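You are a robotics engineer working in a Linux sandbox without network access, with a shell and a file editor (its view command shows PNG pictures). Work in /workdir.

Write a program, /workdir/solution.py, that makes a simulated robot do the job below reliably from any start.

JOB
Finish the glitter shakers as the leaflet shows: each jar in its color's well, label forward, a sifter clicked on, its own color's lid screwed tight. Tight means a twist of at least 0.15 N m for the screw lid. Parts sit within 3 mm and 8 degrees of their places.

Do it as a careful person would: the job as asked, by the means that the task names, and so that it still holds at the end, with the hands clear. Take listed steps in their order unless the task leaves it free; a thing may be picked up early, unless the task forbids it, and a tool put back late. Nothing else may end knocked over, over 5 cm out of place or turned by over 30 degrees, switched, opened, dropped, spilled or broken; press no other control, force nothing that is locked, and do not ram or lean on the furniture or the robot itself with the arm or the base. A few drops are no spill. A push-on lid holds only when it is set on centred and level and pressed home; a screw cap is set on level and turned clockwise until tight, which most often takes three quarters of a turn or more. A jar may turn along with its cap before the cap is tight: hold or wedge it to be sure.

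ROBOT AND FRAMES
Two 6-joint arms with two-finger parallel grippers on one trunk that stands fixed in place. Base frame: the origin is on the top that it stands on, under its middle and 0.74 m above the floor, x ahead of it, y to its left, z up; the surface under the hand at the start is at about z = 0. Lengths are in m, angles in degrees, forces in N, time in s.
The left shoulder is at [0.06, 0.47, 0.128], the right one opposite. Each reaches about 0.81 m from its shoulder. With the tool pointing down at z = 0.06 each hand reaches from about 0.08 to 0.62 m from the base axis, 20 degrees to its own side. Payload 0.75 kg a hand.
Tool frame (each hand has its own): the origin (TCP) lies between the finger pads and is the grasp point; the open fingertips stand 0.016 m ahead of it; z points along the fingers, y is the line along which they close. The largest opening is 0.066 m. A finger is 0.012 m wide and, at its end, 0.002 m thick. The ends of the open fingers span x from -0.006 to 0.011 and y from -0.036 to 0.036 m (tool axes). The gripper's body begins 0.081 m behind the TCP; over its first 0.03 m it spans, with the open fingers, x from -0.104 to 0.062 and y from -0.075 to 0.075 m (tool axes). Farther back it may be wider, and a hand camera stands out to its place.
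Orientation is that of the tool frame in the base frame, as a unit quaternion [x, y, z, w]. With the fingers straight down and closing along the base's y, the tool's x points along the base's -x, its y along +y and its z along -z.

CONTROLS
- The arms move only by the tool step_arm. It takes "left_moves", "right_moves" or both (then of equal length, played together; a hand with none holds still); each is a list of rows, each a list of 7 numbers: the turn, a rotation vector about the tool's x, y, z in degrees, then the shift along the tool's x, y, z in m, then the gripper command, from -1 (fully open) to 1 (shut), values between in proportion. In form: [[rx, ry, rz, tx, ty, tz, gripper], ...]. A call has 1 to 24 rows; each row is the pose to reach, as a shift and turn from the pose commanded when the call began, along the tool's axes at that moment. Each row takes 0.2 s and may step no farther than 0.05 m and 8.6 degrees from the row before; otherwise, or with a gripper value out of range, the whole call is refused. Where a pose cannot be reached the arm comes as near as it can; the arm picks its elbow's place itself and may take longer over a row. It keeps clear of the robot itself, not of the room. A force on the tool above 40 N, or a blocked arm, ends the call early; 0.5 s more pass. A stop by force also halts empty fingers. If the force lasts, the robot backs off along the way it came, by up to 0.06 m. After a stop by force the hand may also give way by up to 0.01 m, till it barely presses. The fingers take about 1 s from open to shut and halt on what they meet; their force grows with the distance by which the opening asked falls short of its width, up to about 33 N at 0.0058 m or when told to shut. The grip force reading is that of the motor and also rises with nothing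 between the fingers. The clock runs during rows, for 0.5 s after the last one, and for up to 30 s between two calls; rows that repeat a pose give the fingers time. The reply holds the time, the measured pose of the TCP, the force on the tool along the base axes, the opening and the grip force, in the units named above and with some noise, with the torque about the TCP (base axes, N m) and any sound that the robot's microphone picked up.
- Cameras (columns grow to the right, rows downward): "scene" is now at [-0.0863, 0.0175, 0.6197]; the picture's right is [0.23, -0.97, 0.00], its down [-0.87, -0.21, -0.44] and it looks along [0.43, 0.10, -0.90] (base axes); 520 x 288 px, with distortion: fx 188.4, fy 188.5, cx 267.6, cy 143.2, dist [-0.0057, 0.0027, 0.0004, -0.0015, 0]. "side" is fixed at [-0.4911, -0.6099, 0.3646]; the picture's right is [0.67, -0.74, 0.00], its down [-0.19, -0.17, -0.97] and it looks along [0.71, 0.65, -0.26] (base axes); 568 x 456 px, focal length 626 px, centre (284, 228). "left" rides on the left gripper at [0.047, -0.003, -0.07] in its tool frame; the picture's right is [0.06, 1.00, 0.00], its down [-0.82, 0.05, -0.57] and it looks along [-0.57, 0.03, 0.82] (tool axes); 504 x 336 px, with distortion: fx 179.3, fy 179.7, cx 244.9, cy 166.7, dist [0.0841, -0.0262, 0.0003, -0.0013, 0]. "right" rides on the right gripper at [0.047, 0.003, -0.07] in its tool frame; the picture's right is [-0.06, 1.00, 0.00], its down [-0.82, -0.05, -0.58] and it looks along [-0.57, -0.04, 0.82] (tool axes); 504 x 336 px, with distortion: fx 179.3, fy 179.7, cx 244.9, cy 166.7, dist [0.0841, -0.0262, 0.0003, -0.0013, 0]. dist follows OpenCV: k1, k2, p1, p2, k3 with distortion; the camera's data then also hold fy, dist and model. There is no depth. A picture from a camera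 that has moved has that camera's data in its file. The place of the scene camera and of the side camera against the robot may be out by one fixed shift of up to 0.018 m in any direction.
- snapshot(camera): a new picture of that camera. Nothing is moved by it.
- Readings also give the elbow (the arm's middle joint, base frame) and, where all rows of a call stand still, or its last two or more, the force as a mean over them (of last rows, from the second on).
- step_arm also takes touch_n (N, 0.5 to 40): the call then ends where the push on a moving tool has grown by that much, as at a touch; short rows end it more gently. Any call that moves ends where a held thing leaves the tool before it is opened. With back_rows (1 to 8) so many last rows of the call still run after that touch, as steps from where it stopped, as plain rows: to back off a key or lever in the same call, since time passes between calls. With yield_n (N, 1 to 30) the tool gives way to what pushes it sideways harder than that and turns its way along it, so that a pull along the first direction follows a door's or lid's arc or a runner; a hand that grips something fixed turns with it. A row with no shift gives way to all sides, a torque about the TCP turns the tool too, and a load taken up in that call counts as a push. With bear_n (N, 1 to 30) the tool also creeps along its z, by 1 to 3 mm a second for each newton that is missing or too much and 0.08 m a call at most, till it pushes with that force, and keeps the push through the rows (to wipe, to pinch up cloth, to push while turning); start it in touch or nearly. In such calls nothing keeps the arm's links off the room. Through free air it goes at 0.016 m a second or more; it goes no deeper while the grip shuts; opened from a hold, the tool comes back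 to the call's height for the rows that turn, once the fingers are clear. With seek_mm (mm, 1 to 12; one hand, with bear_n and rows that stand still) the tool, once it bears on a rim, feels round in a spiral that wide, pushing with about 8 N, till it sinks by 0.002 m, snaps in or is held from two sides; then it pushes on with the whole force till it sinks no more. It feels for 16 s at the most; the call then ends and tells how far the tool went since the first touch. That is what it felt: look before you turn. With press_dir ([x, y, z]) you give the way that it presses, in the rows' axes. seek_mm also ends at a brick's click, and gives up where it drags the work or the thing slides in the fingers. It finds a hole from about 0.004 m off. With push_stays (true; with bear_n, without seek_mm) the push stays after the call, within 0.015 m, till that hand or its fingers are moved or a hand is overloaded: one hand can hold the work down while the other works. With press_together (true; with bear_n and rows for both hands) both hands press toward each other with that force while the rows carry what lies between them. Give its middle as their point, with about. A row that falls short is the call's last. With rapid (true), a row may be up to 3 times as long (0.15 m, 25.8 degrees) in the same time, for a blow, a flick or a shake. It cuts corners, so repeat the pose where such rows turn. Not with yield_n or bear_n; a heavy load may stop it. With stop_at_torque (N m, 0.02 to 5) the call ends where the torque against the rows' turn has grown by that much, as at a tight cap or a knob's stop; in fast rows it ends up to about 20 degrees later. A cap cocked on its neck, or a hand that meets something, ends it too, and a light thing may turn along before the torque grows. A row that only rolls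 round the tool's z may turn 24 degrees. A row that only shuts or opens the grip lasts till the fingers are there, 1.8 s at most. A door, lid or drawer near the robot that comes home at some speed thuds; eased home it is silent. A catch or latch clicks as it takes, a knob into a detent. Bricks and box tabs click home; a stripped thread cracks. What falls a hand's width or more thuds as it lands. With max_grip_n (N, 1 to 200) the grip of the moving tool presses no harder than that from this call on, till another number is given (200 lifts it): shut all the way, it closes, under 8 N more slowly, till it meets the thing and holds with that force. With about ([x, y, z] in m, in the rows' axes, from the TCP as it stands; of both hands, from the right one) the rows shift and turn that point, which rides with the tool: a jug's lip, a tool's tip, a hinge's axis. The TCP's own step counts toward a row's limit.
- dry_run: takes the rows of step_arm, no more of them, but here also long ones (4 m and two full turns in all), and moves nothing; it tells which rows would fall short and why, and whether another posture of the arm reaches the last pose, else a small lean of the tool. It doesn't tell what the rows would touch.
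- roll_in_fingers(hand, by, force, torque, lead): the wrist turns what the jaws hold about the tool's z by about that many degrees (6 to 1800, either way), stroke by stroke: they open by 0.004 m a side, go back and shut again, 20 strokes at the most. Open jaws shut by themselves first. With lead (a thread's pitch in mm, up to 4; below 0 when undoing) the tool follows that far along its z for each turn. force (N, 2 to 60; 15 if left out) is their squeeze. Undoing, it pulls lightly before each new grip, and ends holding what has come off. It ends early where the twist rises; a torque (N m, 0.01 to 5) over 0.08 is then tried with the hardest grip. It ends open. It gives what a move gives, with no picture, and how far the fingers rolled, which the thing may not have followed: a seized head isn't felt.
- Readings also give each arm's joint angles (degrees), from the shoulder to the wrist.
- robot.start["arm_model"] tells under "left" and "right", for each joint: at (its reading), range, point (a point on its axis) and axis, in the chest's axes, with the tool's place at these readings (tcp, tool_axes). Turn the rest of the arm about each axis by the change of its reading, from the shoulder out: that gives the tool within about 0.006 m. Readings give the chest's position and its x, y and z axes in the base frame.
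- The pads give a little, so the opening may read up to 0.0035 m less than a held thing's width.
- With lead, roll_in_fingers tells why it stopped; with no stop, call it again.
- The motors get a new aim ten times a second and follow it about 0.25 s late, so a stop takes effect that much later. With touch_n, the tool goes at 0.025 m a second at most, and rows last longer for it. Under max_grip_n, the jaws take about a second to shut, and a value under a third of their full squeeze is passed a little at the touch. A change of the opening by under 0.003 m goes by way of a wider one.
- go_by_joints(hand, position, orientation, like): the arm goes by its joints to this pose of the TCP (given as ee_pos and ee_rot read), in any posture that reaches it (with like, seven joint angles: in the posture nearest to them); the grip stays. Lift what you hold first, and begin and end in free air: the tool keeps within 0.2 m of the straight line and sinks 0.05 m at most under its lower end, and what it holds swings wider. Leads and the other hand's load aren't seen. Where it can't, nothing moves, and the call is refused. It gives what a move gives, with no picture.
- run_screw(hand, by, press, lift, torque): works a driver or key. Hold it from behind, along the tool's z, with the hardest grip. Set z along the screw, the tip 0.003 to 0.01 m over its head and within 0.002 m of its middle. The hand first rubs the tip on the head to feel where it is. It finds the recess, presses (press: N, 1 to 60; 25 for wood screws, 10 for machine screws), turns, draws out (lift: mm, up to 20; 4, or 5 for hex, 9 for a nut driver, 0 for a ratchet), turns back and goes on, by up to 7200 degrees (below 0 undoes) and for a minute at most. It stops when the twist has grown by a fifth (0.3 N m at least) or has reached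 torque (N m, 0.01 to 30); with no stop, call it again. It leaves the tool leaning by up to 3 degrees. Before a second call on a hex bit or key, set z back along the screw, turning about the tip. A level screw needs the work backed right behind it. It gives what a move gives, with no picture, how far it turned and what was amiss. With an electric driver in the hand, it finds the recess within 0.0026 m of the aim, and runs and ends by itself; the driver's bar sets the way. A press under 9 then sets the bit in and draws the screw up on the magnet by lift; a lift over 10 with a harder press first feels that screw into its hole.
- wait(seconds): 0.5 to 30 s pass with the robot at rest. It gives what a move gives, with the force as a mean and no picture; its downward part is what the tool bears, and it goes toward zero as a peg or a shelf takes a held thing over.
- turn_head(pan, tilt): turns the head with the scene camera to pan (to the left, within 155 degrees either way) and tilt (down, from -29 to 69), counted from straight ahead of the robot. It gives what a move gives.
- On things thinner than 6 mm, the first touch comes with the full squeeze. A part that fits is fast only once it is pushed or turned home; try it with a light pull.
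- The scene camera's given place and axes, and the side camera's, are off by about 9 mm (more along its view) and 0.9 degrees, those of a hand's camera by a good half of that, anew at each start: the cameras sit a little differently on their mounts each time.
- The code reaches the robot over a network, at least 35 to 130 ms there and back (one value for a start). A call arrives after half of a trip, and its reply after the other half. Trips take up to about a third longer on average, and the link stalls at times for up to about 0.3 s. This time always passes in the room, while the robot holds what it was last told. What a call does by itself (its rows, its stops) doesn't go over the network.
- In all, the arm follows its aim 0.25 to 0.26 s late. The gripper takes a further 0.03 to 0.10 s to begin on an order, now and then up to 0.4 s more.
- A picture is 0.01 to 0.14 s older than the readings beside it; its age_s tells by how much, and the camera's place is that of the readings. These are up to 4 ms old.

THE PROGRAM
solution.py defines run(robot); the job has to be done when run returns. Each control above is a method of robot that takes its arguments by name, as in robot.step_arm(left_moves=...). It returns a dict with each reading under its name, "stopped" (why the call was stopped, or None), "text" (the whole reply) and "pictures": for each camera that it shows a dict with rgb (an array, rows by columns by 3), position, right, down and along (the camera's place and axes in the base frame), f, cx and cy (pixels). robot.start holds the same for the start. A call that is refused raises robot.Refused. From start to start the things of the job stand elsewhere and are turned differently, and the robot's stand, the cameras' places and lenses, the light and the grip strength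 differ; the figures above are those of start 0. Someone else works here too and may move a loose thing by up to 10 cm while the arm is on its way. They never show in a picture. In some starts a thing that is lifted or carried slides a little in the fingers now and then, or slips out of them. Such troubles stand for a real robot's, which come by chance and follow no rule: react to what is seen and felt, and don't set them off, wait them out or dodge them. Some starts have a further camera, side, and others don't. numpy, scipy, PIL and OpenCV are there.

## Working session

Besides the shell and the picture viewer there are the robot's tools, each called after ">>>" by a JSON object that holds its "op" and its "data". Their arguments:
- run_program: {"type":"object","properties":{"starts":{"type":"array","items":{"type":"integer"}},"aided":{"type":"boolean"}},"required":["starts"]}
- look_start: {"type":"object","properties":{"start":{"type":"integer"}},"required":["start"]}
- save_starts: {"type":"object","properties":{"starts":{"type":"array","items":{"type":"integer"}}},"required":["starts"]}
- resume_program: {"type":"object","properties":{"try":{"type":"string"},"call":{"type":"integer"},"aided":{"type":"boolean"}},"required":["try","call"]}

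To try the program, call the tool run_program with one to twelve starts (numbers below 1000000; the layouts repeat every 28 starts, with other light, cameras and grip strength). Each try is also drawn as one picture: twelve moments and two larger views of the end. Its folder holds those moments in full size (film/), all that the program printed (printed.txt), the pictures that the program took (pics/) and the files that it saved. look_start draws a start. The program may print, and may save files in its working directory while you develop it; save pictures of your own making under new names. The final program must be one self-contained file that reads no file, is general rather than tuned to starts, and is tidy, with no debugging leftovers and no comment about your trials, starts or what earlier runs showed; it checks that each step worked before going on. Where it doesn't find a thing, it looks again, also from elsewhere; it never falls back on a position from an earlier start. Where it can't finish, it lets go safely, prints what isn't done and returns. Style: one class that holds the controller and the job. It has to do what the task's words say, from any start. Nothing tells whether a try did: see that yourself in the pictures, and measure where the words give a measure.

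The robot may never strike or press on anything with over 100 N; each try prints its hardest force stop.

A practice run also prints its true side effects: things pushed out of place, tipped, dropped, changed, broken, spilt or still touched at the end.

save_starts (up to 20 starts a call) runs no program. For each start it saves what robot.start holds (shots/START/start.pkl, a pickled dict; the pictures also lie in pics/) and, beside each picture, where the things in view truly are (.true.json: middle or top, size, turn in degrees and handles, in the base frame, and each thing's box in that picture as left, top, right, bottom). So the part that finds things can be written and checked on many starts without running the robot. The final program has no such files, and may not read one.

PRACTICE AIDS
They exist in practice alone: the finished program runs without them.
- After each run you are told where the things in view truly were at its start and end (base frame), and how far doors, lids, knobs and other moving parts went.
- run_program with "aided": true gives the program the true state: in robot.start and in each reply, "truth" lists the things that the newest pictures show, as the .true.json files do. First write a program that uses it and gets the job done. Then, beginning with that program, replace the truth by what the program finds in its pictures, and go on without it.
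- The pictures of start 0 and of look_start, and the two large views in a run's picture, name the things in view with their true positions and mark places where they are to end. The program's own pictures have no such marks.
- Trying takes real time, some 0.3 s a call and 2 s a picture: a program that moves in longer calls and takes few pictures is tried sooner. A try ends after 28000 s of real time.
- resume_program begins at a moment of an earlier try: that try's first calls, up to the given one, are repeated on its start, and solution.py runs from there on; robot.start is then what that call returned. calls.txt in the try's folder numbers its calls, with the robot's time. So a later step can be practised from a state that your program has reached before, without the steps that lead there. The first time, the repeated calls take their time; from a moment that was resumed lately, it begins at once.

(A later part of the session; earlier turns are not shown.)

```bash
cd /workdir && cat parts/p0_head.py parts/p1_geom.py parts/p2_vision.py
```

```text
"""Finish the glitter shakers: jars into their wells, sifters clicked on, lids screwed tight.

The arms' readings and the cameras' mounts are a few millimetres and degrees off, so every
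picture also calibrates the robot: the outlines of known things are fitted to it, and one least
squares problem ties all these sightings, the places of the things and the robot's errors together.
Moves are planned against a model of the table and driven with the joints' friction allowed for.
"""
from collections import Counter
from itertools import product
from types import SimpleNamespace as Record

import cv2
import numpy as np
from scipy.optimize import linear_sum_assignment
from scipy.spatial.transform import Rotation

DEG = np.pi / 180
UP = np.array([0.0, 0.0, 1.0])
HANDS = ("left", "right")
SIDE = {"left": 1, "right": -1}

# The arms. Joints: swing, shoulder, elbow, forearm roll, wrist pitch, wrist roll.
SHOULDER = {hand: np.array([0.06, 0.47 * SIDE[hand], 0.128]) for hand in HANDS}
LINKS = np.array([[0, 0, 0], [0.0595, 0, 0.3], [0, 0, 0.3], [0, 0, 0], [0, 0, 0], [0, 0, 0.2]])
JOINT_AXES = (2, 1, 1, 2, 1, 2)
JOINT_LOW = np.array([-170, -100, 23, -170, 10, -167]) * DEG
JOINT_HIGH = np.array([170, 67, 172, 170, 122, 167]) * DEG
OPEN = 0.066
TIP = 0.016

# How far off each arm may be: joint zeros, sag of shoulder and elbow, base, camera place and turn.
ARM_DOUBT = np.r_[np.array([0.6, 0.6, 0.6, 2, 0.8, 3, 0.3, 0.3]) * DEG, [0.003] * 3, [0.005] * 3, [0.6 * DEG] * 3]
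SCENE_DOUBT = np.r_[[0.01] * 3, [1 * DEG] * 3]
ERRORS_OF = {"left": slice(0, 17), "right": slice(17, 34), "scene": slice(34, 40)}

# The things. Each has its origin in the middle of its foot; labels face along its -y. The wells
# follow the caddy's x in the leaflet's order of colours.
COLOURS = ("pink", "white", "green", "purple")
KINDS = ("jar", "sifter", "lid")
UPRIGHT, ON_SIDE, UPSIDE_DOWN = 0, 1, 2
CADDY = np.array([0.15, 0.042, 0.038])
WELL_HALF = 0.0219
WELL_PITCH = 0.072
WELL_FLOOR = 0.01
WELL_DEPTH = CADDY[2] - WELL_FLOOR
JAR_HALF = 0.0202
JAR_SHOULDER = 0.070
NECK_RADIUS = 0.019
HEIGHT = {"jar": 0.087, "sifter": 0.0098, "lid": 0.021}
RADIUS = {"jar": 0.0149, "sifter": 0.0179, "lid": 0.0215}
SEAT_HEIGHT = {"jar": 0.0, "sifter": 0.079, "lid": 0.071}
SHEET = np.array([[0.21, -0.094, 0.003], [0.21, 0.05, 0.265]])
TRAYS = ((0.1, 0.145), (0.1, 0.1))
TRAY_FLOOR = 0.004
TRAY_RIM = 0.01

# The twist at which a lid is left, well over the 0.15 N m asked for, the least turn that its
# thread takes, and how far it sinks for each radian.
TIGHT = 0.25
LEAST_TURN = 200 * DEG
LEAD = 0.003 / (2 * np.pi)

# How they look: tints against the table's, a label's tint against its jar's, the heights of its three
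# lines of print and of the gaps round them, and the least merit with which an outline has to fit.
TINT = {"pink": [0.47, 0.17], "white": [0.1, 0.02], "green": [-0.35, -0.13], "purple": [0.3, 0.45]}
LABEL_TINT = {"pink": [-0.3, -0.22], "white": [0.045, -0.078], "green": [0.4, 0.0], "purple": [-0.08, -0.4]}
PRINT_HEIGHTS = np.array([32.5, 37.5, 42.5, 47, 51, 54.5, 58.5]) / 1000
LEAST_MERIT = {"jar": 0.35, "sifter": 0.54, "lid": 0.54}

# How each kind of part is held: its width, what the fingers read on it, the point of the tool that
# lies on its axis, that point's height over its foot (and a higher one, to clear a rim), and how far
# over its grip the hand takes a look.
WIDTH = {"jar": 2 * JAR_HALF, "sifter": 2 * RADIUS["sifter"], "lid": 2 * RADIUS["lid"]}
GRIPPED = {"jar": 0.0403, "sifter": 0.0345, "lid": 0.0411}
GRIP_POINT = {"jar": [0.002, 0, 0.004], "sifter": [0.004, 0, TIP], "lid": [0.001, 0, TIP]}
GRIP_HEIGHTS = {"jar": [0.054], "sifter": [0.0025, 0.007], "lid": [0.005, 0.011]}
HOVER = {"jar": 0.06, "sifter": 0.035, "lid": 0.04}

# How far the fingers may lean from a part's axis when it stands, lies or is upside down, and the
# shift from a part's seat at which the hand's camera sees that seat past the part.
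PITCHES = ((0, 10, 18, 26, 34, -12, -24, -32), (35, 42, 48, 55, -35, -42, -48, -55), (132, 138, -132, -138))
PEEK = {"jar": [-0.03, 0, -0.1], "sifter": [-0.03, 0, -0.05], "lid": [-0.03, 0, -0.05]}

# Where a part is tried, in the tool's axes from where it seems to belong, until it goes home.
RETRIES = np.array([[0, 0, 0], [0, 0, 0], [2, 0, 0], [-2, 0, 0], [0, 2, 0], [0, -2, 0]]) / 1000

# Views of the table for each hand: degrees inward round its shoulder, radius, degrees of wrist turn.
PARKED = (-70, 0.3, 0)
SWEEP = ((-18, 0.34, 90), (3, 0.34, 90), (25, 0.34, 90), (50, 0.34, 90), (72, 0.34, 90), (76, 0.38, 0),
         (80, 0.35, -90), (55, 0.36, -90), (50, 0.43, 0), (30, 0.36, -90), (22, 0.43, 0), (5, 0.36, -90))
TABLE = np.array([[-0.1, -0.64], [0.74, 0.66]])


# ---------------------------------------------------------------------------------------------
# Geometry and kinematics


def turn(axis, angle):
    """Rotation matrices about the x, y or z axis (0, 1, 2), for one angle or an array of them."""
    angle = np.asarray(angle, float)
    i, j = (axis + 1) % 3, (axis + 2) % 3
    out = np.zeros(angle.shape + (3, 3))
    out[..., axis, axis] = 1
    out[..., i, i] = out[..., j, j] = np.cos(angle)
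    out[..., j, i] = np.sin(angle)
    out[..., i, j] = -np.sin(angle)
    return out


def rotation(vector):
    return Rotation.from_rotvec(vector).as_matrix()


def rotation_vector(matrix):
    return Rotation.from_matrix(matrix).as_rotvec()


def transposed(matrix):
    return np.swapaxes(matrix, -1, -2)


def apply(matrix, vector):
    return (matrix @ np.asarray(vector, float)[..., None])[..., 0]


def norm(vector):
    return np.linalg.norm(vector, axis=-1)


def wrap(angle, period=2 * np.pi):
    return (angle + period / 2) % period - period / 2


def heading(angle):
    return np.stack([np.cos(angle), np.sin(angle), np.zeros_like(angle)], -1)


def bearing(vector):
    return np.arctan2(vector[..., 1], vector[..., 0])


def downward(yaw, pitch=0.0):
    """Tool axes with the fingers down and the camera looking along yaw; pitch leans them that way."""
    return turn(2, yaw) @ turn(1, np.pi - np.asarray(pitch))


def yaw_of(tool):
    return wrap(bearing(tool[..., 1]) - np.pi / 2)


def forward(joints):
    """Place and axes of the tool, and a point and the axis of each joint, from the shoulder."""
    axes, place = np.eye(3), np.zeros(joints.shape[:-1] + (3,))
    points, lines = [], []
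    for k, axis in enumerate(JOINT_AXES):
        axes = axes @ turn(axis, joints[..., k])
        points.append(place)
        lines.append(axes[..., axis])
        place = place + axes @ LINKS[k]
    return place, axes, np.stack(points, -2), np.stack(lines, -2)


def inverse(place, axes):
    """Joint angles, elbow up, for a tool pose given from the shoulder."""
    wrist = place - apply(axes, LINKS[5])
    upper, fore = norm(LINKS[1]), norm(LINKS[2])
    crank = np.arctan2(LINKS[1, 0], LINKS[1, 2])
    bend = np.arccos(np.clip((norm(wrist) ** 2 - upper**2 - fore**2) / (2 * upper * fore), -1, 1))
    lean = np.arctan2(norm(wrist[..., :2]), wrist[..., 2])
    shoulder = lean - crank - np.arctan2(fore * np.sin(bend), upper + fore * np.cos(bend))
    rest = transposed(turn(2, bearing(wrist)) @ turn(1, shoulder + bend + crank)) @ axes
    return np.stack([bearing(wrist), shoulder, bend + crank, bearing(rest[..., 2]),
                     np.arccos(np.clip(rest[..., 2, 2], -1, 1)), np.arctan2(rest[..., 2, 1], -rest[..., 2, 0])], -1)


def levers(joints):
    """How far the arm's weight hangs out from the shoulder and from the elbow, each up to about 1."""
    elbow = np.sin(joints[..., 1] + joints[..., 2])
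    return np.stack([0.6 * np.sin(joints[..., 1] + 0.2) + 0.45 * elbow, elbow], -1)


def joint_errors(joints, errors):
    out = np.zeros_like(joints) + errors[:6]
    out[..., 1:3] += levers(joints) * errors[6:8]
    return out


def route(start, goal, centre, step):
    """Poses from one to another, swinging round the shoulder, so the wrist never rolls past its end."""
    ends = []
    for place, axes in (start, goal):
        out, yaw = place - centre, yaw_of(axes)
        ends.append(np.r_[bearing(out), norm(out[:2]), out[2], wrap(yaw - bearing(out)),
                          rotation_vector(downward(yaw).T @ axes)])
    change = ends[1] - ends[0]
    length = norm([change[0] * max(ends[0][1], ends[1][1]), change[1], change[2]])
    angle = norm([change[0] + change[3], *change[4:]])
    count = int(np.ceil(max(length / step, angle / min(7 * DEG, step * 5), 1)))
    way = ends[0] + change * np.arange(1, count + 1)[:, None] / count
    places = centre + heading(way[:, 0]) * way[:, 1:2] + UP * way[:, 2:3]
    return places, downward(way[:, 0] + way[:, 3]) @ rotation(way[:, 4:])


def station(hand, inward, radius, wrist, height):
    """A pose over the table, fingers down, given in degrees round that hand's shoulder."""
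    toward = -SIDE[hand] * inward * DEG
    return SHOULDER[hand] * [1, 1, 0] + heading(toward) * radius + UP * height, downward(toward - SIDE[hand] * wrist * DEG)


def upright(yaw, tip=UPRIGHT):
    """A thing's axes: tipped by quarter turns toward its x, then turned by its yaw."""
    return turn(2, yaw) @ turn(1, tip * np.pi / 2)


def hold_for(kind, tool, height):
    """A part's place and axes in the frame of a tool with these axes that grips it at that height."""
    return GRIP_POINT[kind] - height * tool[2], tool.T


def tool_for(hold, place, axes):
    """The pose of the tool when the part that it so holds has that place and those axes."""
    tool = axes @ transposed(hold[1])
    return place - apply(tool, hold[0]), tool


def solid(centre, axes, half, rounding=0.0):
    """A box whose upright edges are rounded; with no width of its own it is a cylinder."""
    return np.r_[centre, np.ravel(axes), half, rounding]


def cylinder(foot, radius, height):
    return solid(foot + UP * height / 2, np.eye(3), [0, 0, height / 2], radius)


def rod(start, end, radius):
    along = (end - start) / norm(end - start)
    axes = turn(2, bearing(along)) @ turn(1, np.arccos(along[2]))
    return solid((start + end) / 2, axes, [0, 0, norm(end - start) / 2], radius)


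def distance_to(solids, points):
    """Distance from each point to the nearest of the solids, below zero inside one."""
    nearest = np.full(points.shape[:-1], np.inf)
    for body in solids:
        out = np.abs((points - body[:3]) @ body[3:12].reshape(3, 3)) - body[12:15]
        x, y, z = out[..., 0], out[..., 1], out[..., 2]
        side = np.hypot(np.maximum(x, 0), np.maximum(y, 0)) + np.minimum(np.maximum(x, y), 0) - body[15]
        apart = np.hypot(np.maximum(side, 0), np.maximum(z, 0)) + np.minimum(np.maximum(side, z), 0)
        nearest = np.minimum(nearest, apart)
    return nearest


def near(solids, points, reach):
    """Those of the solids that may come within reach of any of the points."""
    low, high = points.reshape(-1, 3).min(0), points.reshape(-1, 3).max(0)
    return [body for body in solids if norm(np.clip(body[:3], low, high) - body[:3]) < norm(body[12:15]) + body[15] + reach]


def hand_balls(gap):
    """Balls (x, y, z, radius) in the tool frame that cover the fingers, the gripper and its cameras."""
    balls = []
    for side in (-1, 1):
        for rise in (0.0015, 0.008, 0.016, 0.027, 0.042, 0.06, 0.08):
            taper = min(rise, 0.06)
            radius = 0.0012 + 0.27 * taper
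            front, back = 0.0102 + 0.17 * taper - radius, -0.0025 - 0.35 * taper + radius
            for x in np.linspace(back, front, 3 if rise < 0.02 else 2):
                balls.append([x, side * (gap / 2 + radius), TIP - rise, radius])
        balls += [[x, side * y, -0.1, 0.02] for x in (-0.018, 0.018) for y in (0.02, 0.057)]
        balls += [[-0.085, side * 0.01, -0.102, 0.022], [-0.085, side * 0.01, -0.125, 0.024]]
    balls += [[0.05, 0, -0.078, 0.014], [-0.05, 0, -0.125, 0.02], [0, 0, -0.14, 0.04], [0, 0, -0.2, 0.042]]
    return np.array(balls)


def part_balls(kind):
    """Balls that cover a carried part, in its own frame."""
    if kind == "jar":
        return np.array([[x, y, z, 0.007] for x in (-0.0142, 0.0142) for y in (-0.0142, 0.0142)
                         for z in (0.007, 0.025, 0.045, 0.063)] + [[0, 0, 0.072, 0.017]])
    rim = heading(np.arange(8) * np.pi / 4) * (RADIUS[kind] - 0.005)
    return np.array([[x, y, z, 0.005] for x, y, _ in rim for z in (0.005, HEIGHT[kind] - 0.005)])


def axes_of(thing):
    return upright(thing.yaw, thing.tip)


def middle_of(thing):
    return thing.place + axes_of(thing)[:, 2] * HEIGHT[thing.kind] / 2


def resting(kind, tip, spot, yaw, colour=None):
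    """A part that rests with its middle over that spot."""
    part = Record(kind=kind, tip=tip, yaw=yaw, colour=colour, place=np.zeros(3), seat=None)
    rise = WIDTH[kind] / 2 if tip == ON_SIDE else HEIGHT[kind] / 2
    part.place = spot + UP * rise - middle_of(part)
    return part


def part_solids(kind, place, axes, margin=0.0):
    middle, half = place + axes[:, 2] * HEIGHT[kind] / 2, [0, 0, HEIGHT[kind] / 2]
    if kind != "jar":
        return [solid(middle, axes, half, RADIUS[kind] + margin)]
    body = [JAR_HALF - 0.003, JAR_HALF - 0.003, JAR_SHOULDER / 2]
    return [solid(place + axes[:, 2] * body[2], axes, body, 0.003 + margin), solid(middle, axes, half, NECK_RADIUS + margin)]


def solids_of(thing):
    axes = axes_of(thing)
    if thing.kind == "caddy":
        return [solid(thing.place + UP * CADDY[2] / 2, axes, CADDY * [1, 1, 0.5])]
    if thing.kind == "tray":
        x, y = np.array(thing.half) - 0.002
        rims = [([side * x, 0], [0.002, y]) for side in (-1, 1)] + [([0, side * y], [x, 0.002]) for side in (-1, 1)]
        return [solid(thing.place + axes @ [*at, TRAY_RIM / 2], axes, [*half, TRAY_RIM / 2]) for at, half in rims]
    if thing.kind == "leaflet":
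        (half, front, _), rise = SHEET[0], SHEET[1] - SHEET[0]
        sheet = solid(thing.place + axes @ (SHEET.mean(0) * [0, 1, 1]), axes @ turn(0, -np.arctan2(*rise[1:])),
                      [half, 0.003, norm(rise) / 2])
        return [sheet, solid(thing.place, axes, [half, -front, 0.003]),
                solid(thing.place + axes @ [0, 0.05, 0.1], axes, [half, 0.045, 0.1])]
    return part_solids(thing.kind, thing.place, axes)


def footprint(thing):
    return solid(thing.place, axes_of(thing), [*thing.half, 0.05])


def robot_solids():
    """The camera post and the arms' bases."""
    out = [cylinder(np.zeros(3), 0.048, 0.06), rod(np.array([0, 0, 0.05]), np.array([-0.14, 0, 0.6]), 0.025)]
    for shoulder in SHOULDER.values():
        foot = shoulder * [1, 1, 0]
        out += [cylinder(foot, 0.105, 0.01), cylinder(foot, 0.072, 0.08), cylinder(foot, 0.05, 0.17)]
    return out


# ---------------------------------------------------------------------------------------------
# Pictures and outlines. An outline is an array of points, each with the direction of its edge.


REVERSED = np.array([1, 1, 1, -1, -1, -1])


def make_view(name, picture):
    """A picture with its camera's data and a map of the directions of its edges."""
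    rgb = np.asarray(picture["rgb"], np.float32)
    axes = Rotation.from_matrix(np.array([picture["right"], picture["down"], picture["along"]]).T).as_matrix()
    place = np.array(picture["position"], float)
    view = Record(name=name, smooth=cv2.GaussianBlur(rgb, (0, 0), 0.6), place=place, axes=axes,
                  focal=np.array([picture["f"], picture.get("fy", picture["f"])]),
                  centre=np.array([picture["cx"], picture["cy"]]) - 0.25,
                  dist=np.array(picture.get("dist", np.zeros(5)), float), clear=np.ones(rgb.shape[:2], bool))
    view.grain = edge_directions(view.smooth)
    colours = view.smooth[::4, ::4].reshape(-1, 3)
    view.cast = np.median(tint(colours[colours.min(1) > np.percentile(colours.min(1), 70)]), 0)
    return view


def edge_directions(image, faint=0.12):
    """Per pixel, the doubled angle of the colour gradient as a vector: about 1 long on a clear edge."""
    level = np.log(image + 20)
    across, down = cv2.Sobel(level, cv2.CV_32F, 1, 0), cv2.Sobel(level, cv2.CV_32F, 0, 1)
    xx, xy, yy = (across * across).sum(2), (across * down).sum(2), (down * down).sum(2)
    return np.dstack([xx - yy, 2 * xy]) / (xx + yy + faint)[..., None]


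def doubled(normals):
    x, y = normals[..., 0], normals[..., 1]
    return np.stack([x * x - y * y, 2 * x * y], -1)


def project(view, points):
    """Pixels of points in the base frame; those behind the camera or far aside land off the picture."""
    local = (points - view.place) @ view.axes
    depth = np.maximum(local[..., 2], 1e-4)
    x, y = local[..., 0] / depth, local[..., 1] / depth
    k1, k2, p1, p2, k3 = view.dist
    r2 = np.minimum(x * x + y * y, 3.0)
    gain = 1 + r2 * (k1 + r2 * (k2 + r2 * k3))
    bent = np.stack([x * gain + 2 * p1 * x * y + p2 * (r2 + 2 * x * x),
                     y * gain + 2 * p2 * x * y + p1 * (r2 + 2 * y * y)], -1)
    return np.where(local[..., 2:] > 0.005, np.clip(bent * view.focal + view.centre, -3000, 3000), -3000)


def sample(image, pixels):
    """The image's values at pixels (any array of column, row), between pixel centres as well."""
    flat = pixels.reshape(-1, 2).astype(np.float32)
    padded = np.zeros((len(flat) // 1024 * 1024 + 1024, 2), np.float32)
    padded[:len(flat)] = flat
    out = cv2.remap(image, padded.reshape(-1, 1024, 2), None, cv2.INTER_LINEAR, borderMode=cv2.BORDER_REPLICATE)
    channels = 1 if image.ndim == 2 else image.shape[2]
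    return out.reshape(-1, channels)[:len(flat)].reshape(pixels.shape[:-1] + image.shape[2:])


def in_picture(view, pixels):
    rows, columns = view.clear.shape
    u, v = np.round(pixels[..., 0]).astype(int), np.round(pixels[..., 1]).astype(int)
    inside = (u > 2) & (u < columns - 3) & (v > 2) & (v < rows - 3)
    return inside & view.clear[np.clip(v, 0, rows - 1), np.clip(u, 0, columns - 1)]


def hidden(eye, points, solids):
    """Which points have one of the solids between them and the eye."""
    out = np.zeros(points.shape[:-1], bool)
    for body in near(solids, np.vstack([points.reshape(-1, 3), eye]), 0):
        axes = body[3:12].reshape(3, 3)
        start, ray = (points - body[:3]) @ axes, (eye - points) @ axes + 1e-9
        half = body[12:15] + [body[15], body[15], 0]
        low, high = (-half - start) / ray, (half - start) / ray
        enter = np.maximum(np.minimum(low, high).max(-1), 0)
        leave = np.minimum(np.maximum(low, high).min(-1), 1)
        through = leave > enter + 1e-3
        if not body[12]:
            closest = -(start[..., :2] * ray[..., :2]).sum(-1) / (ray[..., :2] ** 2).sum(-1)
            through &= norm(start[..., :2] + np.clip(closest, enter, leave)[..., None] * ray[..., :2]) < body[15]
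        out |= through
    return out


def line(start, end, step, margin=0.08):
    start, end = np.array(start, float), np.array(end, float)
    share = np.linspace(margin, 1 - margin, max(3, int(norm(end - start) / step)))[:, None]
    return np.c_[start + (end - start) * share, np.tile((end - start) / norm(end - start), (len(share), 1))]


def loop(corners, step):
    return np.vstack([line(a, b, step) for a, b in zip(corners, np.roll(corners, -1, 0))])


def rectangle(half_x, half_y, z, step, x=0.0):
    return loop([[x - half_x, -half_y, z], [x + half_x, -half_y, z], [x + half_x, half_y, z], [x - half_x, half_y, z]],
                step)


def ring(radius, z, count=36):
    angles = np.arange(count) * 2 * np.pi / count
    return np.c_[heading(angles) * radius + UP * z, heading(angles + np.pi / 2)]


def well_offset(index):
    return np.array([WELL_PITCH * (index - 1.5), 0, 0])


def jar_body(eye):
    """The silhouette of a jar's body, a box with rounded edges, seen from eye (in the jar's frame)."""
    fillet, half = 0.003, np.array([JAR_HALF, JAR_HALF, JAR_SHOULDER / 2])
    middle, edges = UP * half[2], []
    for along, first, second in (np.roll(np.eye(3), k, 0) for k in range(3)):
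        for a, b in ((first, second), (first, -second), (-first, second), (-first, -second)):
            if ((eye - middle) @ a > half @ first) != ((eye - middle) @ b > half @ second):
                edge = line(middle + (a + b - along) * (half - fillet), middle + (a + b + along) * (half - fillet), 0.005)
                normal = np.cross(along, eye - edge[:, :3])
                sign = np.sign(normal @ (a + b))[:, None]
                edges.append(np.c_[edge[:, :3] + fillet * sign * normal / norm(normal)[:, None], edge[:, 3:] * sign])
    body = np.vstack(edges)
    return body[~hidden(eye, body[:, :3], [cylinder(UP * JAR_SHOULDER, NECK_RADIUS + 0.001, 0.017)])]


def drum(eye, radius, height):
    """The silhouette of a cylinder: an arc of each end, and the two sides that join them."""
    ends = [ring(radius, 0) * REVERSED, ring(radius, height)]
    edges = [end[(end[:, :2] @ eye[:2] > radius**2) != beyond] for end, beyond in zip(ends, (eye[2] < 0, eye[2] > height))]
    for side in (-1, 1) if norm(eye[:2]) > radius else ():
        foot = radius * heading(bearing(eye) + side * np.arccos(radius / norm(eye[:2])))
        edges.append(line(*[foot, foot + UP * height][::-side], 0.003))
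    return np.vstack(edges)


def outline(thing, eye):
    """The edges by which a thing is known, in its own frame, seen from eye in that frame."""
    if thing.kind == "caddy":
        wells = [rectangle(WELL_HALF, WELL_HALF, CADDY[2], 0.006, well_offset(k)[0]) * REVERSED
                 for k in range(4)]
        return np.vstack([rectangle(*CADDY, 0.007)] + wells)
    if thing.kind == "tray":
        edges = rectangle(*thing.half, TRAY_RIM - 0.0005, 0.012)
        edges[np.cross(eye - edges[:, :3], edges[:, 3:])[:, 2] > 0, 2] = 0.003
        return edges
    if thing.kind == "leaflet":
        foot, top = SHEET
        return loop([foot * [-1, 1, 1], foot, top, top * [-1, 1, 1]], 0.012)
    if thing.kind == "jar":
        mouth = ring(RADIUS["jar"], HEIGHT["jar"])
        return np.vstack([mouth[(mouth[:, :2] @ eye[:2] > 0) | (eye[2] > HEIGHT["jar"])], jar_body(eye)])
    if thing.tip == ON_SIDE:
        return drum(eye, RADIUS[thing.kind], HEIGHT[thing.kind])
    if thing.tip == UPSIDE_DOWN:
        return ring(RADIUS[thing.kind], 0) * REVERSED
    return ring(RADIUS[thing.kind], HEIGHT[thing.kind])


def finger_corners(gap, side, length):
    """A finger's silhouette in the tool frame: up its outer edge, its two tip corners, up its inner edge."""
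    outer, inner = np.array([0.0091, 0, 0.0161]), np.array([-0.0009, -0.0002, 0.0156])
    corners = np.array([outer + length * np.array([0.169, 0.54, -1]), outer,
                        inner, inner + length * np.array([-0.365, 0.102, -1])])
    return (corners + [0, gap / 2, 0]) * [1, side, 1]


def finger_outline(gap):
    corners = [finger_corners(gap, side, 0.02)[::side] for side in (-1, 1)]
    return np.vstack([line(a, b, 0.0018, 0.15) for finger in corners for a, b in zip(finger, finger[1:])])


def mask_fingers(view, tool, gap, margin):
    covered = np.zeros(view.clear.shape, np.uint8)
    rows, columns = covered.shape
    for side in (-1, 1):
        shape = project(view, finger_corners(gap, side, 0.05) @ tool[1].T + tool[0])
        inner = shape[3] + 3 * (shape[3] - shape[2])
        border = columns / 2 + side * columns
        shape = np.vstack([[border, shape[0, 1]], shape, inner, [border, 2 * rows]])
        cv2.fillPoly(covered, [np.round(shape).astype(np.int32)], 1)
    view.clear = cv2.dilate(covered, np.ones((2 * margin + 1,) * 2, np.uint8)) == 0


def drawn(view, edges, place, axes):
    """Where an outline at that pose lies in the picture: its points, pixels and their normals."""
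    points = apply(axes[..., None, :, :], edges[:, :3]) + place[..., None, :]
    pixels = project(view, points)
    along = project(view, points + 1e-4 * apply(axes[..., None, :, :], edges[:, 3:])) - pixels
    return points, pixels, along[..., ::-1] * [-1, 1] / (norm(along)[..., None] + 1e-12)


def agreement(view, edges, places, axes, blur):
    """How well the picture's edges follow an outline at each of many poses, from about 0 to 1."""
    grain = cv2.GaussianBlur(view.grain, (0, 0), blur) if blur else view.grain
    _, pixels, normals = drawn(view, edges, places, axes)
    return ((sample(grain, pixels) * doubled(normals)).sum(-1) * in_picture(view, pixels)).mean(-1)


def nearest_edges(view, pixels, normals, reach):
    """Along each normal, the offset of the clearest colour step within reach, and its strength."""
    steps = np.arange(-reach - 1, reach + 1.01, 0.5)
    across = pixels[:, None] + steps[:, None] * normals[:, None]
    along = normals[:, None, ::-1] * [-1, 1]
    profile = sum(sample(view.smooth, across + k * along) for k in (-1, 0, 1)) / 3
    slope = norm(profile[:, 2:] - profile[:, :-2])
    before, here, after = slope[:, :-2], slope[:, 1:-1], slope[:, 2:]
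    merit = np.where((here >= after) & (here > before), np.sqrt(here) * np.exp(-0.5 * (steps[2:-2] / reach) ** 2), 0)
    best = (np.arange(len(pixels)), merit.argmax(1))
    shift = (before - after)[best] / np.minimum((before - 2 * here + after)[best], -1e-6)
    return steps[2:-2][best[1]] + 0.25 * np.clip(shift, -1, 1), np.where(merit[best] > 0, here[best], 0)


def fit_outline(view, edges, place, axes, doubt, reaches=(3, 2, 1.5, 1.5)):
    """Move an outline onto the picture's edges, by about doubt (shift and turn) at most.

    Gives the pose, the share of the outline that found an edge, and what the picture alone says
    about the pose as weights and pull: a further change d costs d.weights.d - 2 pull.d.
    """
    stiffness = np.diag(1 / np.r_[doubt, 0.2] ** 2)
    moved = np.zeros(7)
    for reach in reaches:
        _, pixels, normals = drawn(view, edges, place, axes)
        offsets, strength = nearest_edges(view, pixels, normals, reach)
        targets = pixels + offsets[:, None] * normals
        trust = in_picture(view, pixels) * strength**2 / (strength**2 + 5**2)
        for _ in range(3):
            points = edges[:, :3] @ axes.T + place
            pixels = project(view, points)
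            misses = ((targets - pixels) * normals).sum(1) - moved[6]
            slopes = ((project(view, points + 1e-5 * np.eye(3)[:, None]) - pixels) * normals).sum(2).T / 1e-5
            slopes = np.c_[slopes, np.cross(points - place, slopes), np.ones(len(points))]
            weighted = slopes.T * trust / (1 + (misses / (0.4 * reach)) ** 2) ** 2 / 0.4**2
            weights, pull = weighted @ slopes, weighted @ misses
            step = np.linalg.solve(weights + stiffness, pull - stiffness @ moved)
            place, axes, moved = place + step[:3], rotation(step[3:6]) @ axes, moved + step
    pull = pull - weights @ step
    bloom = weights[:6, 6] / (weights[6, 6] + stiffness[6, 6])
    share = np.mean((np.abs(misses) < 0.8) & (trust > 0.35))
    return Record(place=place, axes=axes, share=share, merit=(share + agreement(view, edges, place, axes, 0)) / 2,
                  weights=weights[:6, :6] - np.outer(bloom, weights[6, :6]),
                  pull=pull[:6] - bloom * (pull[6] - stiffness[6, 6] * moved[6]))


def best_place(view, edges, place, axes, reach):
    """The place, up to reach aside on the same level, at which an outline fits best."""
    step = max(norm(place - view.place) / view.focal[0], reach / 14)
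    steps = step * np.arange(-np.ceil(reach / step), np.ceil(reach / step) + 1)
    shifts = np.stack(np.meshgrid(steps, steps, [0]), -1).reshape(-1, 3)
    merit = agreement(view, edges, place + shifts, axes, 0.7)
    return place + shifts[np.argmax(merit - 0.06 * (norm(shifts) / steps[-1]) ** 2)]


def tint(colours):
    """Red and blue against green, on a log scale: the same in bright and in dim light."""
    level = np.log(colours + 12)
    return level[..., [0, 2]] - level[..., 1:2]
```

```bash
cd /workdir && cat parts/p3_find.py parts/p4_core.py
```

```text
# ---------------------------------------------------------------------------------------------
# Finding things. A picture is laid flat on a level grid, where outlines keep their size.


def level_grid(low, high, step):
    x, y = np.meshgrid(np.arange(low[0], high[0], step), np.arange(low[1], high[1], step), indexing="ij")
    return np.stack([x, y, np.zeros_like(x)], -1)


def laid_flat(view, points, screens=()):
    """The directions of the picture's edges at a level grid of points, and which of these it shows."""
    pixels = project(view, points)
    image = sample(view.smooth, pixels)
    seen = in_picture(view, pixels).astype(np.uint8)
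    coarse = ~hidden(view.place, points[2::4, 2::4], screens)
    seen &= cv2.resize(coarse.astype(np.uint8), seen.shape[::-1], interpolation=cv2.INTER_NEAREST)
    return edge_directions(image) * seen[..., None], seen.astype(np.float32)


def level_match(grain, seen, edges, yaw, step):
    """For a level outline centred on each cell: how well the edges follow it, and what share of it shows."""
    points, along = edges[:, :3] @ turn(2, yaw).T, edges[:, 3:] @ turn(2, yaw).T
    half = int(norm(points[:, :2]).max() / step) + 1
    cells = tuple((np.round(points[:, :2] / step).astype(int) + half).T)
    kernel = np.zeros((2 * half + 1, 2 * half + 1, 3), np.float32)
    np.add.at(kernel, cells, np.c_[doubled(along[:, :2] * [1, -1]), np.ones(len(edges))] / len(edges))
    sums = [cv2.filter2D(layer, -1, kernel[..., k], borderType=cv2.BORDER_CONSTANT)
            for k, layer in enumerate((grain[..., 0], grain[..., 1], seen))]
    return sums[0] + sums[1], sums[2]


def find_level(view, thing, yaws, middle, reach, taken=(), step=0.004):
    """The place within reach of a middle, and the yaw, at which the caddy or a tray fits best, and how well."""
    edges = outline(thing, None) if thing.kind == "caddy" else rectangle(*thing.half, TRAY_RIM / 2, 0.006)
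    border = reach + norm(thing.half)
    grid = level_grid(middle - border, middle + border, step)
    grain, seen = laid_flat(view, grid + UP * edges[0, 2])
    grain = cv2.GaussianBlur(grain, (0, 0), 0.8)
    allowed = (np.abs(grid[..., :2] - middle) <= reach).all(-1) & (distance_to(taken, grid) > 0.03)
    merit = np.array([level_match(grain, seen, edges, yaw, step)[0] * allowed for yaw in yaws])
    best = np.unravel_index(merit.argmax(), merit.shape)
    return grid[best[1:]], yaws[best[0]], merit[best]


def plan_of(kind, tip):
    """A part's outline from straight above, round its middle, and the yaws at which that differs."""
    if tip != ON_SIDE:
        return ring(RADIUS[kind], HEIGHT[kind], 72), np.zeros(1)
    if kind == "jar":
        middle = (JAR_SHOULDER - HEIGHT[kind]) / 2
        return rectangle(JAR_SHOULDER / 2, JAR_HALF, 1.6 * JAR_HALF, 0.002, middle), np.arange(0, 360, 15) * DEG
    return rectangle(HEIGHT[kind] / 2, RADIUS[kind], 1.4 * RADIUS[kind], 0.002), np.arange(0, 360, 20) * DEG


def likely_places(views, grid, kind, tip, screens, count):
    """The cells of a grid over which the views together best show such a part, each with a yaw."""
    edges, yaws = plan_of(kind, tip)
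    step, tops = grid[1, 0, 0] - grid[0, 0, 0], grid + UP * (edges[0, 2] + TRAY_FLOOR / 2)
    total, weights = np.zeros((2, len(yaws)) + grid.shape[:2], np.float32)
    for view in views:
        sharp = sharpness(view, tops)
        if sharp.any():
            window = tuple(slice(max(cells.min() - 4, 0), cells.max() + 5) for cells in np.nonzero(sharp))
            grain, seen = laid_flat(view, tops[window], screens)
            for k, yaw in enumerate(yaws):
                match, share = level_match(grain, seen, edges, yaw, step)
                weight = sharp[window] * (share > 0.5)
                total[k][window] += weight * cv2.dilate(match, np.ones((3, 3)))
                weights[k][window] += weight * share
    merits = total / (weights + 0.15)
    merit, found = cv2.GaussianBlur(merits.max(0), (0, 0), 1), []
    while len(found) < count and merit.max() > 0.25:
        best = np.unravel_index(merit.argmax(), merit.shape)
        found.append((grid[best], yaws[merits[:, best[0], best[1]].argmax()]))
        merit[norm(grid - grid[best]) < 0.016] = 0
    return found


def sharpness(view, points):
    """How much a view counts at these points of the table: 1 from close above, 0 from far or aslant."""
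    away = norm(points - view.place)
    size = away / view.focal[0] * np.sqrt(away / np.maximum(view.place[2] - points[..., 2], 0.01))
    return np.clip(0.002 / size, 0, 1) ** 3 * (size < (0.0035 if view.name in HANDS else 0.006))


def find_leaflet(view):
    """The place and yaw of the leaflet, which stands behind the work and faces the robot."""
    edges = outline(Record(kind="leaflet"), None)[::2]
    places = level_grid([0.44, -0.2], [0.74, 0.22], 0.008).reshape(-1, 3)
    yaws = np.arange(-105, -74, 3) * DEG
    merit = np.array([agreement(view, edges, places, turn(2, yaw), 1.5) for yaw in yaws])
    best = np.unravel_index(merit.argmax(), merit.shape)
    return places[best[1]], yaws[best[0]]


def find_heaps(view, known):
    """Cylinders that cover the large coloured things, such as cloth, which are none of the known ones."""
    step = 0.005
    grid = level_grid(*TABLE, step) + UP * 0.025
    pixels = project(view, grid)
    coloured = norm(tint(sample(view.smooth, pixels)) - view.cast) > 0.25
    coloured &= in_picture(view, pixels) & ~hidden(view.place, grid, known) & (grid[..., 0] > 0)
    depth = step * cv2.distanceTransform(cv2.medianBlur(coloured.astype(np.uint8), 5), cv2.DIST_L2, 5)
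    count, blobs = cv2.connectedComponents((depth > 0.015).astype(np.uint8))
    depth *= np.isin(blobs, [k for k in range(1, count) if depth[blobs == k].max() > 0.045])
    heaps = []
    while len(heaps) < 12 and depth.max() > 0:
        best = np.unravel_index(depth.argmax(), depth.shape)
        heaps.append(cylinder(grid[best] * [1, 1, 0], depth[best] + 0.01, min(0.025 + depth[best], 0.075)))
        depth[norm(grid - grid[best]) < depth[best]] = 0
    return heaps


# ---------------------------------------------------------------------------------------------


class Trouble(Exception):
    """A step didn't work out; spot tells where a new look may help."""

    def __init__(self, reason, spot=None):
        super().__init__(reason)
        self.spot = spot


class Refusal(Trouble):
    """The robot turned a call down, and nothing moved."""


class ShakerJob:
    """The controller of the two arms and the job that they do."""

    def __init__(self, robot):
        self.robot = robot
        self.state = robot.start
        self.sounds = ""
        self.errors = np.zeros(40)
        self.marks, self.sightings, self.things, self.heaps = [], [], [], []
        self.caddy = None
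        self.working = None
        self.errand = None
        self.tries, self.placings = Counter(), Counter()
        self.searches = 0
        self.arms = {}
        for hand in HANDS:
            place, axes = self.read_pose(hand)
            camera = make_view(hand, robot.start["pictures"][hand])
            self.arms[hand] = Record(
                mount=(axes.T @ (camera.place - place), axes.T @ camera.axes), aim=None, way=np.zeros(6),
                trim=np.zeros((2, 6)), grip=-1.0, load=None, hold=None, pressed=False, fingers_known=False)

    # -- What the robot reads, and what that means in truth ------------------------------------

    def call(self, control, **arguments):
        try:
            reply = getattr(self.robot, control)(**arguments)
        except self.robot.Refused as refusal:
            raise Refusal(f"{control} was refused: {refusal}") from refusal
        if "left_ee_pos" in reply:
            self.state = reply
            self.sounds += "".join(row for row in reply["text"].splitlines() if row.startswith("heard"))
        return reply

    def read_pose(self, hand):
        return np.array(self.state[hand + "_ee_pos"]), Rotation.from_quat(self.state[hand + "_ee_rot"]).as_matrix()

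    def read_joints(self, hand):
        place, axes = self.read_pose(hand)
        return inverse(place - SHOULDER[hand], axes)

    def gap(self, hand):
        return self.state[hand + "_finger_gap"]

    def true_arm(self, hand, joints):
        """As forward, but in the base frame and with the arm's errors allowed for."""
        errors = self.errors[ERRORS_OF[hand]]
        place, axes, points, lines = forward(joints + joint_errors(joints, errors))
        base = SHOULDER[hand] + errors[8:11]
        return place + base, axes, points + base, lines

    def pose(self, hand):
        return self.true_arm(hand, self.read_joints(hand))[:2]

    def load_pose(self, hand):
        (place, axes), hold = self.pose(hand), self.arms[hand].hold
        return place + axes @ hold[0], axes @ hold[1]

    def joints_for(self, hand, place, axes):
        """What the joints read when the tool truly has that pose."""
        errors = self.errors[ERRORS_OF[hand]]
        joints = inverse(place - SHOULDER[hand] - errors[8:11], axes)
        return joints - joint_errors(joints, errors)

    def camera_on(self, hand, place, axes):
        errors, mount = self.errors[ERRORS_OF[hand]], self.arms[hand].mount
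        return place + apply(axes, mount[0] + errors[11:14]), axes @ rotation(errors[14:17]) @ mount[1]

    def camera_of(self, name, reading):
        """A camera's true pose, and how it shifts and turns with each of its errors."""
        if name == "scene":
            errors = self.errors[ERRORS_OF[name]]
            place, axes = reading
            return place + axes @ errors[:3], axes @ rotation(errors[3:]), np.kron(np.eye(2), axes)
        tool_place, tool, points, lines = self.true_arm(name, reading)
        place, axes = self.camera_on(name, tool_place, tool)
        joints = np.vstack([np.cross(lines, place - points).T, lines.T])
        return place, axes, np.c_[joints, joints[:, 1:3] * levers(reading), np.eye(6)[:, :3], np.kron(np.eye(2), tool)]

    # -- The model of the table ----------------------------------------------------------------

    def add_thing(self, kind, place, yaw, tip=UPRIGHT, half=None):
        thing = Record(kind=kind, colour=None, half=half, seat=None, home=False, label=np.zeros(4), inspected=False,
                       spoilt=[], missed=0, turned=0.0)
        self.things.append(thing)
        self.set_place(thing, place, yaw, tip)
        return thing

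    def set_place(self, thing, place, yaw, tip=UPRIGHT, doubt=0.02):
        """A thing rests somewhere anew: earlier sightings of it go on serving the calibration only."""
        thing.place, thing.yaw, thing.tip = np.array(place, float), yaw, tip
        thing.mark = len(self.marks)
        doubts = [doubt, doubt, 0.001, 0.2] if thing.kind in KINDS else [doubt, doubt, 0.0002, 10 * doubt]
        self.marks.append(Record(guess=np.r_[place, yaw], value=np.r_[place, yaw], tip=tip, doubt=np.array(doubts)))

    def loosen(self, thing, doubt):
        """A thing may have shifted on its level by about that much."""
        self.set_place(thing, [*thing.place[:2], self.marks[thing.mark].guess[2]], thing.yaw, thing.tip, doubt)

    def forget(self, part):
        self.things = [thing for thing in self.things if thing is not part]

    def of_kind(self, *kinds):
        return [thing for thing in self.things if thing.kind in kinds]

    def resting_things(self, but=()):
        left_out = [*but, *(arm.load for arm in self.arms.values())]
        return [thing for thing in self.things if not any(thing is other for other in left_out)]

    def loose_parts(self):
        return [thing for thing in self.resting_things() if thing.kind in KINDS and thing.seat is None]

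    def obstacles(self, but=()):
        return [body for thing in self.resting_things(but) for body in solids_of(thing)] + self.heaps + robot_solids()

    def floor_under(self, spot):
        """The point of the table, a tray or the caddy's top under a spot."""
        spot = spot * [1, 1, 0]
        under = [thing.kind for thing in self.of_kind("tray", "caddy") if distance_to([footprint(thing)], spot) < 0]
        return spot + UP * (CADDY[2] if "caddy" in under else TRAY_FLOOR if under else 0)

    def seated(self, kind, index):
        return next((thing for thing in self.of_kind(kind) if thing.seat == index), None)

    def seat_of(self, kind, index):
        """Where a part's foot is when it is home in or over that well."""
        return self.caddy.place + axes_of(self.caddy) @ well_offset(index) + UP * (WELL_FLOOR + SEAT_HEIGHT[kind])

    # -- Sightings and calibration -------------------------------------------------------------

    def picture(self, name):
        view = make_view(name, self.call("snapshot", camera=name)["pictures"][name])
        view.reading = view.place, view.axes
        if name in HANDS:
            mount = self.arms[name].mount
            tool = view.axes @ mount[1].T
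            view.reading = inverse(view.place - tool @ mount[0] - SHOULDER[name], tool)
            view.gap = self.gap(name)
        view.screens = [body for hand in HANDS for body in self.arm_solids(hand, hand != name)]
        self.aim_views([view])
        return view

    def aim_views(self, views):
        """Give views their cameras' poses as they are now known."""
        for view in views:
            view.place, view.axes, _ = self.camera_of(view.name, view.reading)
            if view.name in HANDS:
                view.tool = self.true_arm(view.name, view.reading)[:2]
                mask_fingers(view, view.tool, view.gap, 3 if self.arms[view.name].fingers_known else 14)

    def arm_solids(self, hand, whole):
        """What a hand carries, and the whole arm too if asked."""
        place, axes, points, _ = self.true_arm(hand, self.read_joints(hand))
        bodies = [rod(points[1], points[2], 0.045), rod(points[2], points[4], 0.04),
                  solid(place + axes @ [-0.02, 0, -0.16], axes, [0.085, 0.075, 0.08]),
                  solid(place + axes @ [0, 0, -0.032], axes, [0.022, 0.068, 0.05])] if whole else []
        load = self.arms[hand].load
        return bodies + (part_solids(load.kind, *self.load_pose(hand), 0.001) if load else [])

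    def screens(self, view, but=()):
        """What may hide a thing in that view."""
        return self.obstacles([*but, *self.of_kind("tray")]) + view.screens

    def visible_outline(self, view, thing, but=()):
        """The part of a thing's outline that this view should show, and what share of it that is."""
        axes = axes_of(thing)
        edges = outline(thing, (view.place - thing.place) @ axes)
        points, pixels, _ = drawn(view, edges, thing.place, axes)
        seen = in_picture(view, pixels)
        if seen.any():
            seen &= ~hidden(view.place, points + UP * 0.0005, self.screens(view, [thing, *but]))
        return edges[seen], seen.mean()

    def fit(self, view, thing, reach):
        """A thing's outline fitted within reach of where it is expected, if enough of it is in view."""
        edges, share = self.visible_outline(view, thing)
        if share < (0.4 if thing.kind in KINDS else 0.12) or len(edges) < 14:
            return None
        axes = axes_of(thing)
        tilt = (0.2 if thing.kind in KINDS else 1) * DEG
        return fit_outline(view, edges, best_place(view, edges, thing.place, axes, reach), axes,
                           [0.005, 0.005, 0.0015, tilt, tilt, 6 * DEG])

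    def sight(self, view, thing, reach=0.004):
        fit = self.fit(view, thing, reach)
        if fit and fit.share > 0.6:
            self.keep_sighting(view, thing.mark, fit)

    def sight_all(self, views, things, reach=0.004):
        for view in views:
            for thing in things:
                if view.name == "scene" or sharpness(view, thing.place + UP * 0.02):
                    self.sight(view, thing, reach)
        self.adjust()
        self.aim_views(views)

    def keep_sighting(self, view, mark, fit):
        """Store a fit in its camera's frame, as rows of a least squares problem."""
        values, vectors = np.linalg.eigh(fit.weights + 1e-6 * np.eye(6))
        root = np.sqrt(np.maximum(values, 1e-6))
        rows, aims = (vectors * root).T, vectors.T @ fit.pull / root
        slack = np.r_[[0.0002 + 0.002 * norm(fit.place - view.place)] * 3, [0.15 * DEG] * 3]
        soften = np.linalg.inv(np.linalg.cholesky(np.eye(6) + (rows * slack**2) @ rows.T))
        self.sightings.append(Record(
            name=view.name, reading=view.reading, mark=mark, place=(fit.place - view.place) @ view.axes,
            axes=view.axes.T @ fit.axes, rows=soften @ rows @ np.kron(np.eye(2), view.axes), aims=soften @ aims))

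    def adjust(self, rounds=2):
        """Find the robot's errors and the things' places that agree best with all sightings."""
        doubt = np.concatenate([ARM_DOUBT, ARM_DOUBT, SCENE_DOUBT] + [mark.doubt for mark in self.marks])
        for _ in range(rounds):
            off = np.concatenate([self.errors] + [mark.value - mark.guess for mark in self.marks])
            matrix, pull = np.diag(1 / doubt**2), -off / doubt**2
            cameras = {}
            for seen in self.sightings:
                if id(seen.reading) not in cameras:
                    cameras[id(seen.reading)] = self.camera_of(seen.name, seen.reading)
                columns, slopes, miss = self.sighting_terms(seen, *cameras[id(seen.reading)])
                weight = 1 / (1 + miss @ miss / 25)
                matrix[np.ix_(columns, columns)] += weight * slopes.T @ slopes
                pull[columns] -= weight * slopes.T @ miss
            step = np.linalg.solve(matrix, pull)
            self.errors += step[:40]
            for mark, change in zip(self.marks, step[40:].reshape(-1, 4)):
                mark.value += change
        for thing in self.things:
            value = self.marks[thing.mark].value
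            thing.place, thing.yaw = value[:3].copy(), value[3]

    def sighting_terms(self, seen, eye, camera, effects):
        """The unknowns that a sighting bears on, its slopes against them and its present misfit."""
        columns = np.arange(40)[ERRORS_OF[seen.name]]
        if seen.mark is None:
            place, axes = self.true_arm(seen.name, seen.reading)[:2]
            columns, effects, own = columns[11:], effects[:, 11:], np.zeros((6, 0))
        else:
            mark = self.marks[seen.mark]
            place, axes = mark.value[:3], upright(mark.value[3], mark.tip)
            columns, own = np.r_[columns, 40 + 4 * seen.mark + np.arange(4)], np.eye(6)[:, [0, 1, 2, 5]]
        slopes = np.c_[-np.vstack([effects[:3] + np.cross(effects[3:].T, place - eye).T, effects[3:]]), own]
        twist = cv2.Rodrigues(camera.T @ axes @ seen.axes.T)[0][:, 0]
        miss = seen.rows @ np.r_[(place - eye) @ camera - seen.place, twist] - seen.aims
        return columns, seen.rows @ np.kron(np.eye(2), camera.T) @ slopes, miss

    def sight_fingers(self, hand, views):
        """Tie a hand's camera to its fingertips: they stay dark while the background changes."""
        view = Record(**vars(views[-1]))
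        view.smooth = np.max([other.smooth for other in views], axis=0)
        view.smooth = np.minimum(view.smooth, np.percentile(view.smooth[:100], 10))
        view.clear = np.ones_like(view.clear)
        edges = finger_outline(view.gap)
        fit = fit_outline(view, edges, *view.tool, [0.005] * 3 + [0.7 * DEG] * 3, (16, 12, 8, 5, 3, 2, 1.5, 1.5))
        if fit.share > 0.8:
            self.keep_sighting(view, None, fit)
            self.arms[hand].fingers_known = True

    # -- Driving the arms ----------------------------------------------------------------------

    def lag(self, hand, joints, way):
        """How far a joint's aim has to lead it when it last moved that way: sag and friction."""
        shoulder, elbow = levers(joints)
        sag = np.array([0, -0.05 - 1.25 * shoulder, -0.45 * elbow, 0, 0, 0])
        friction = np.array([0.16, 0.28 + 0.65 * shoulder, 0.36, 0.12, 0.15, 0.15])
        back, forth = self.arms[hand].trim
        return (sag + friction * way) * DEG + back * (1 - way) / 2 + forth * (1 + way) / 2

    def lead(self, hand, joints, aim, wanted):
        """Where the joints will be and what to aim them at, on the way to the wanted angles."""
        arm = self.arms[hand]
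        turns_back = (wanted - joints) * arm.way < 0
        moves = np.abs(wanted - joints) > np.where(turns_back, [0.05, 0.12, 0.08, 0.12, 0.12, 0.4], 0.04) * DEG
        arm.way = np.where(moves, np.sign(wanted - joints), arm.way)
        return np.where(moves, wanted, joints), np.where(moves, wanted + self.lag(hand, wanted, arm.way), aim)

    def command(self, hand, aim, control, /, **arguments):
        """A call that leaves an arm with that aim, unless it is stopped; the load has to stay in hand."""
        arm = self.arms[hand]
        reply = self.call(control, **arguments)
        arm.aim = None if reply["stopped"] or "out of reach" in reply["text"] else aim
        if arm.load and self.gap(hand) < GRIPPED[arm.load.kind] / 2:
            raise Trouble(f"the {arm.load.kind} slipped out of the fingers")
        if reply["stopped"] and "stop_at_torque" not in arguments:
            raise Trouble(f"the {hand} arm was stopped: {reply['stopped']}")
        return reply

    def send(self, hand, aim):
        """Give the joints a new aim nearby: directly, which is exact, or else by rows."""
        place, axes = forward(aim)[:2]
        try:
            self.command(hand, aim, "go_by_joints", hand=hand, position=(place + SHOULDER[hand]).tolist(),
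                         orientation=Rotation.from_matrix(axes).as_quat().tolist(), like=self.state[hand + "_joint angles"])
        except Refusal:
            self.step_through(hand, [aim])

    def step_through(self, hand, goals):
        """Take the joints' aim through these goals, by rows no longer than they may be."""
        arm = self.arms[hand]
        aims = [self.read_joints(hand) if arm.aim is None else arm.aim]
        for goal in goals:
            (here, frame), (there, turned) = forward(aims[-1])[:2], forward(goal)[:2]
            parts = int(max(norm(there - here) / 0.047, norm(rotation_vector(frame.T @ turned)) / (8.1 * DEG))) + 1
            aims += list(np.linspace(aims[-1], goal, parts + 1)[1:])
        for first in range(0, len(aims) - 1, 24):
            if first and arm.aim is None:
                raise Trouble(f"the {hand} arm fell short on its way")
            batch = np.array(aims[first:first + 25])
            places, frames = forward(batch)[:2]
            rows = np.c_[rotation_vector(frames[0].T @ frames) / DEG, (places - places[0]) @ frames[0], np.full(len(batch), arm.grip)]
            self.command(hand, batch[-1], "step_arm", **{hand + "_moves": rows[1:].tolist()})

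    def relax(self, hand):
        """Aim an arm at where it is, so that it neither presses nor creeps."""
        joints = self.read_joints(hand)
        self.arms[hand].way = np.zeros(6)
        self.send(hand, joints + self.lag(hand, joints, 0))

    def reach(self, hand, place, axes, free=True):
        """A short, exact move. In free air, the joints' lag is learnt from it."""
        arm = self.arms[hand]
        if arm.aim is None:
            self.relax(hand)
        start = self.read_joints(hand)
        wanted, aim = self.lead(hand, start, arm.aim, self.joints_for(hand, place, axes))
        self.send(hand, aim)
        miss = wanted - self.read_joints(hand)
        if free and np.abs(miss).max() < 1.2 * DEG:
            arm.trim += 0.7 * miss * (wanted != start) * (arm.way == np.array([[-1], [1]]))
            arm.trim = np.clip(arm.trim, -0.6 * DEG, 0.6 * DEG)

    def settle(self, hand, place, axes, point=np.zeros(3), within=0.0006):
        """Nudge the tool until a point that rides with it is that close to its goal; height counts for less."""
        for _ in range(5):
            here, frame = self.pose(hand)
            if norm((place + axes @ point - here - frame @ point) * [1, 1, 0.4]) < within:
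                break
            self.reach(hand, place, axes)

    def drive(self, hand, places, axes):
        """Take the tool through these poses, about one a row."""
        arm = self.arms[hand]
        if arm.aim is None:
            self.relax(hand)
        joints, aims = self.read_joints(hand), [arm.aim]
        for wanted in self.joints_for(hand, places, axes):
            joints, aim = self.lead(hand, joints, aims[-1], wanted)
            aims.append(aim)
        self.step_through(hand, aims[1:])

    def glide(self, hand, place, axes, step=0.035):
        self.drive(hand, *route(self.pose(hand), (place, axes), SHOULDER[hand], step))

    def rise(self, hand, height):
        """Lift the hand straight up, as far as it reaches."""
        place, axes = self.pose(hand)
        self.glide(hand, *self.raised(hand, place, axes, place[2] + height), 0.015)

    def set_gap(self, hand, gap):
        arm = self.arms[hand]
        arm.grip = float(np.clip(1 - 2 * gap / OPEN, -1, 1))
        self.command(hand, arm.aim, "step_arm", **{hand + "_moves": [[0.0] * 6 + [arm.grip]]})
```

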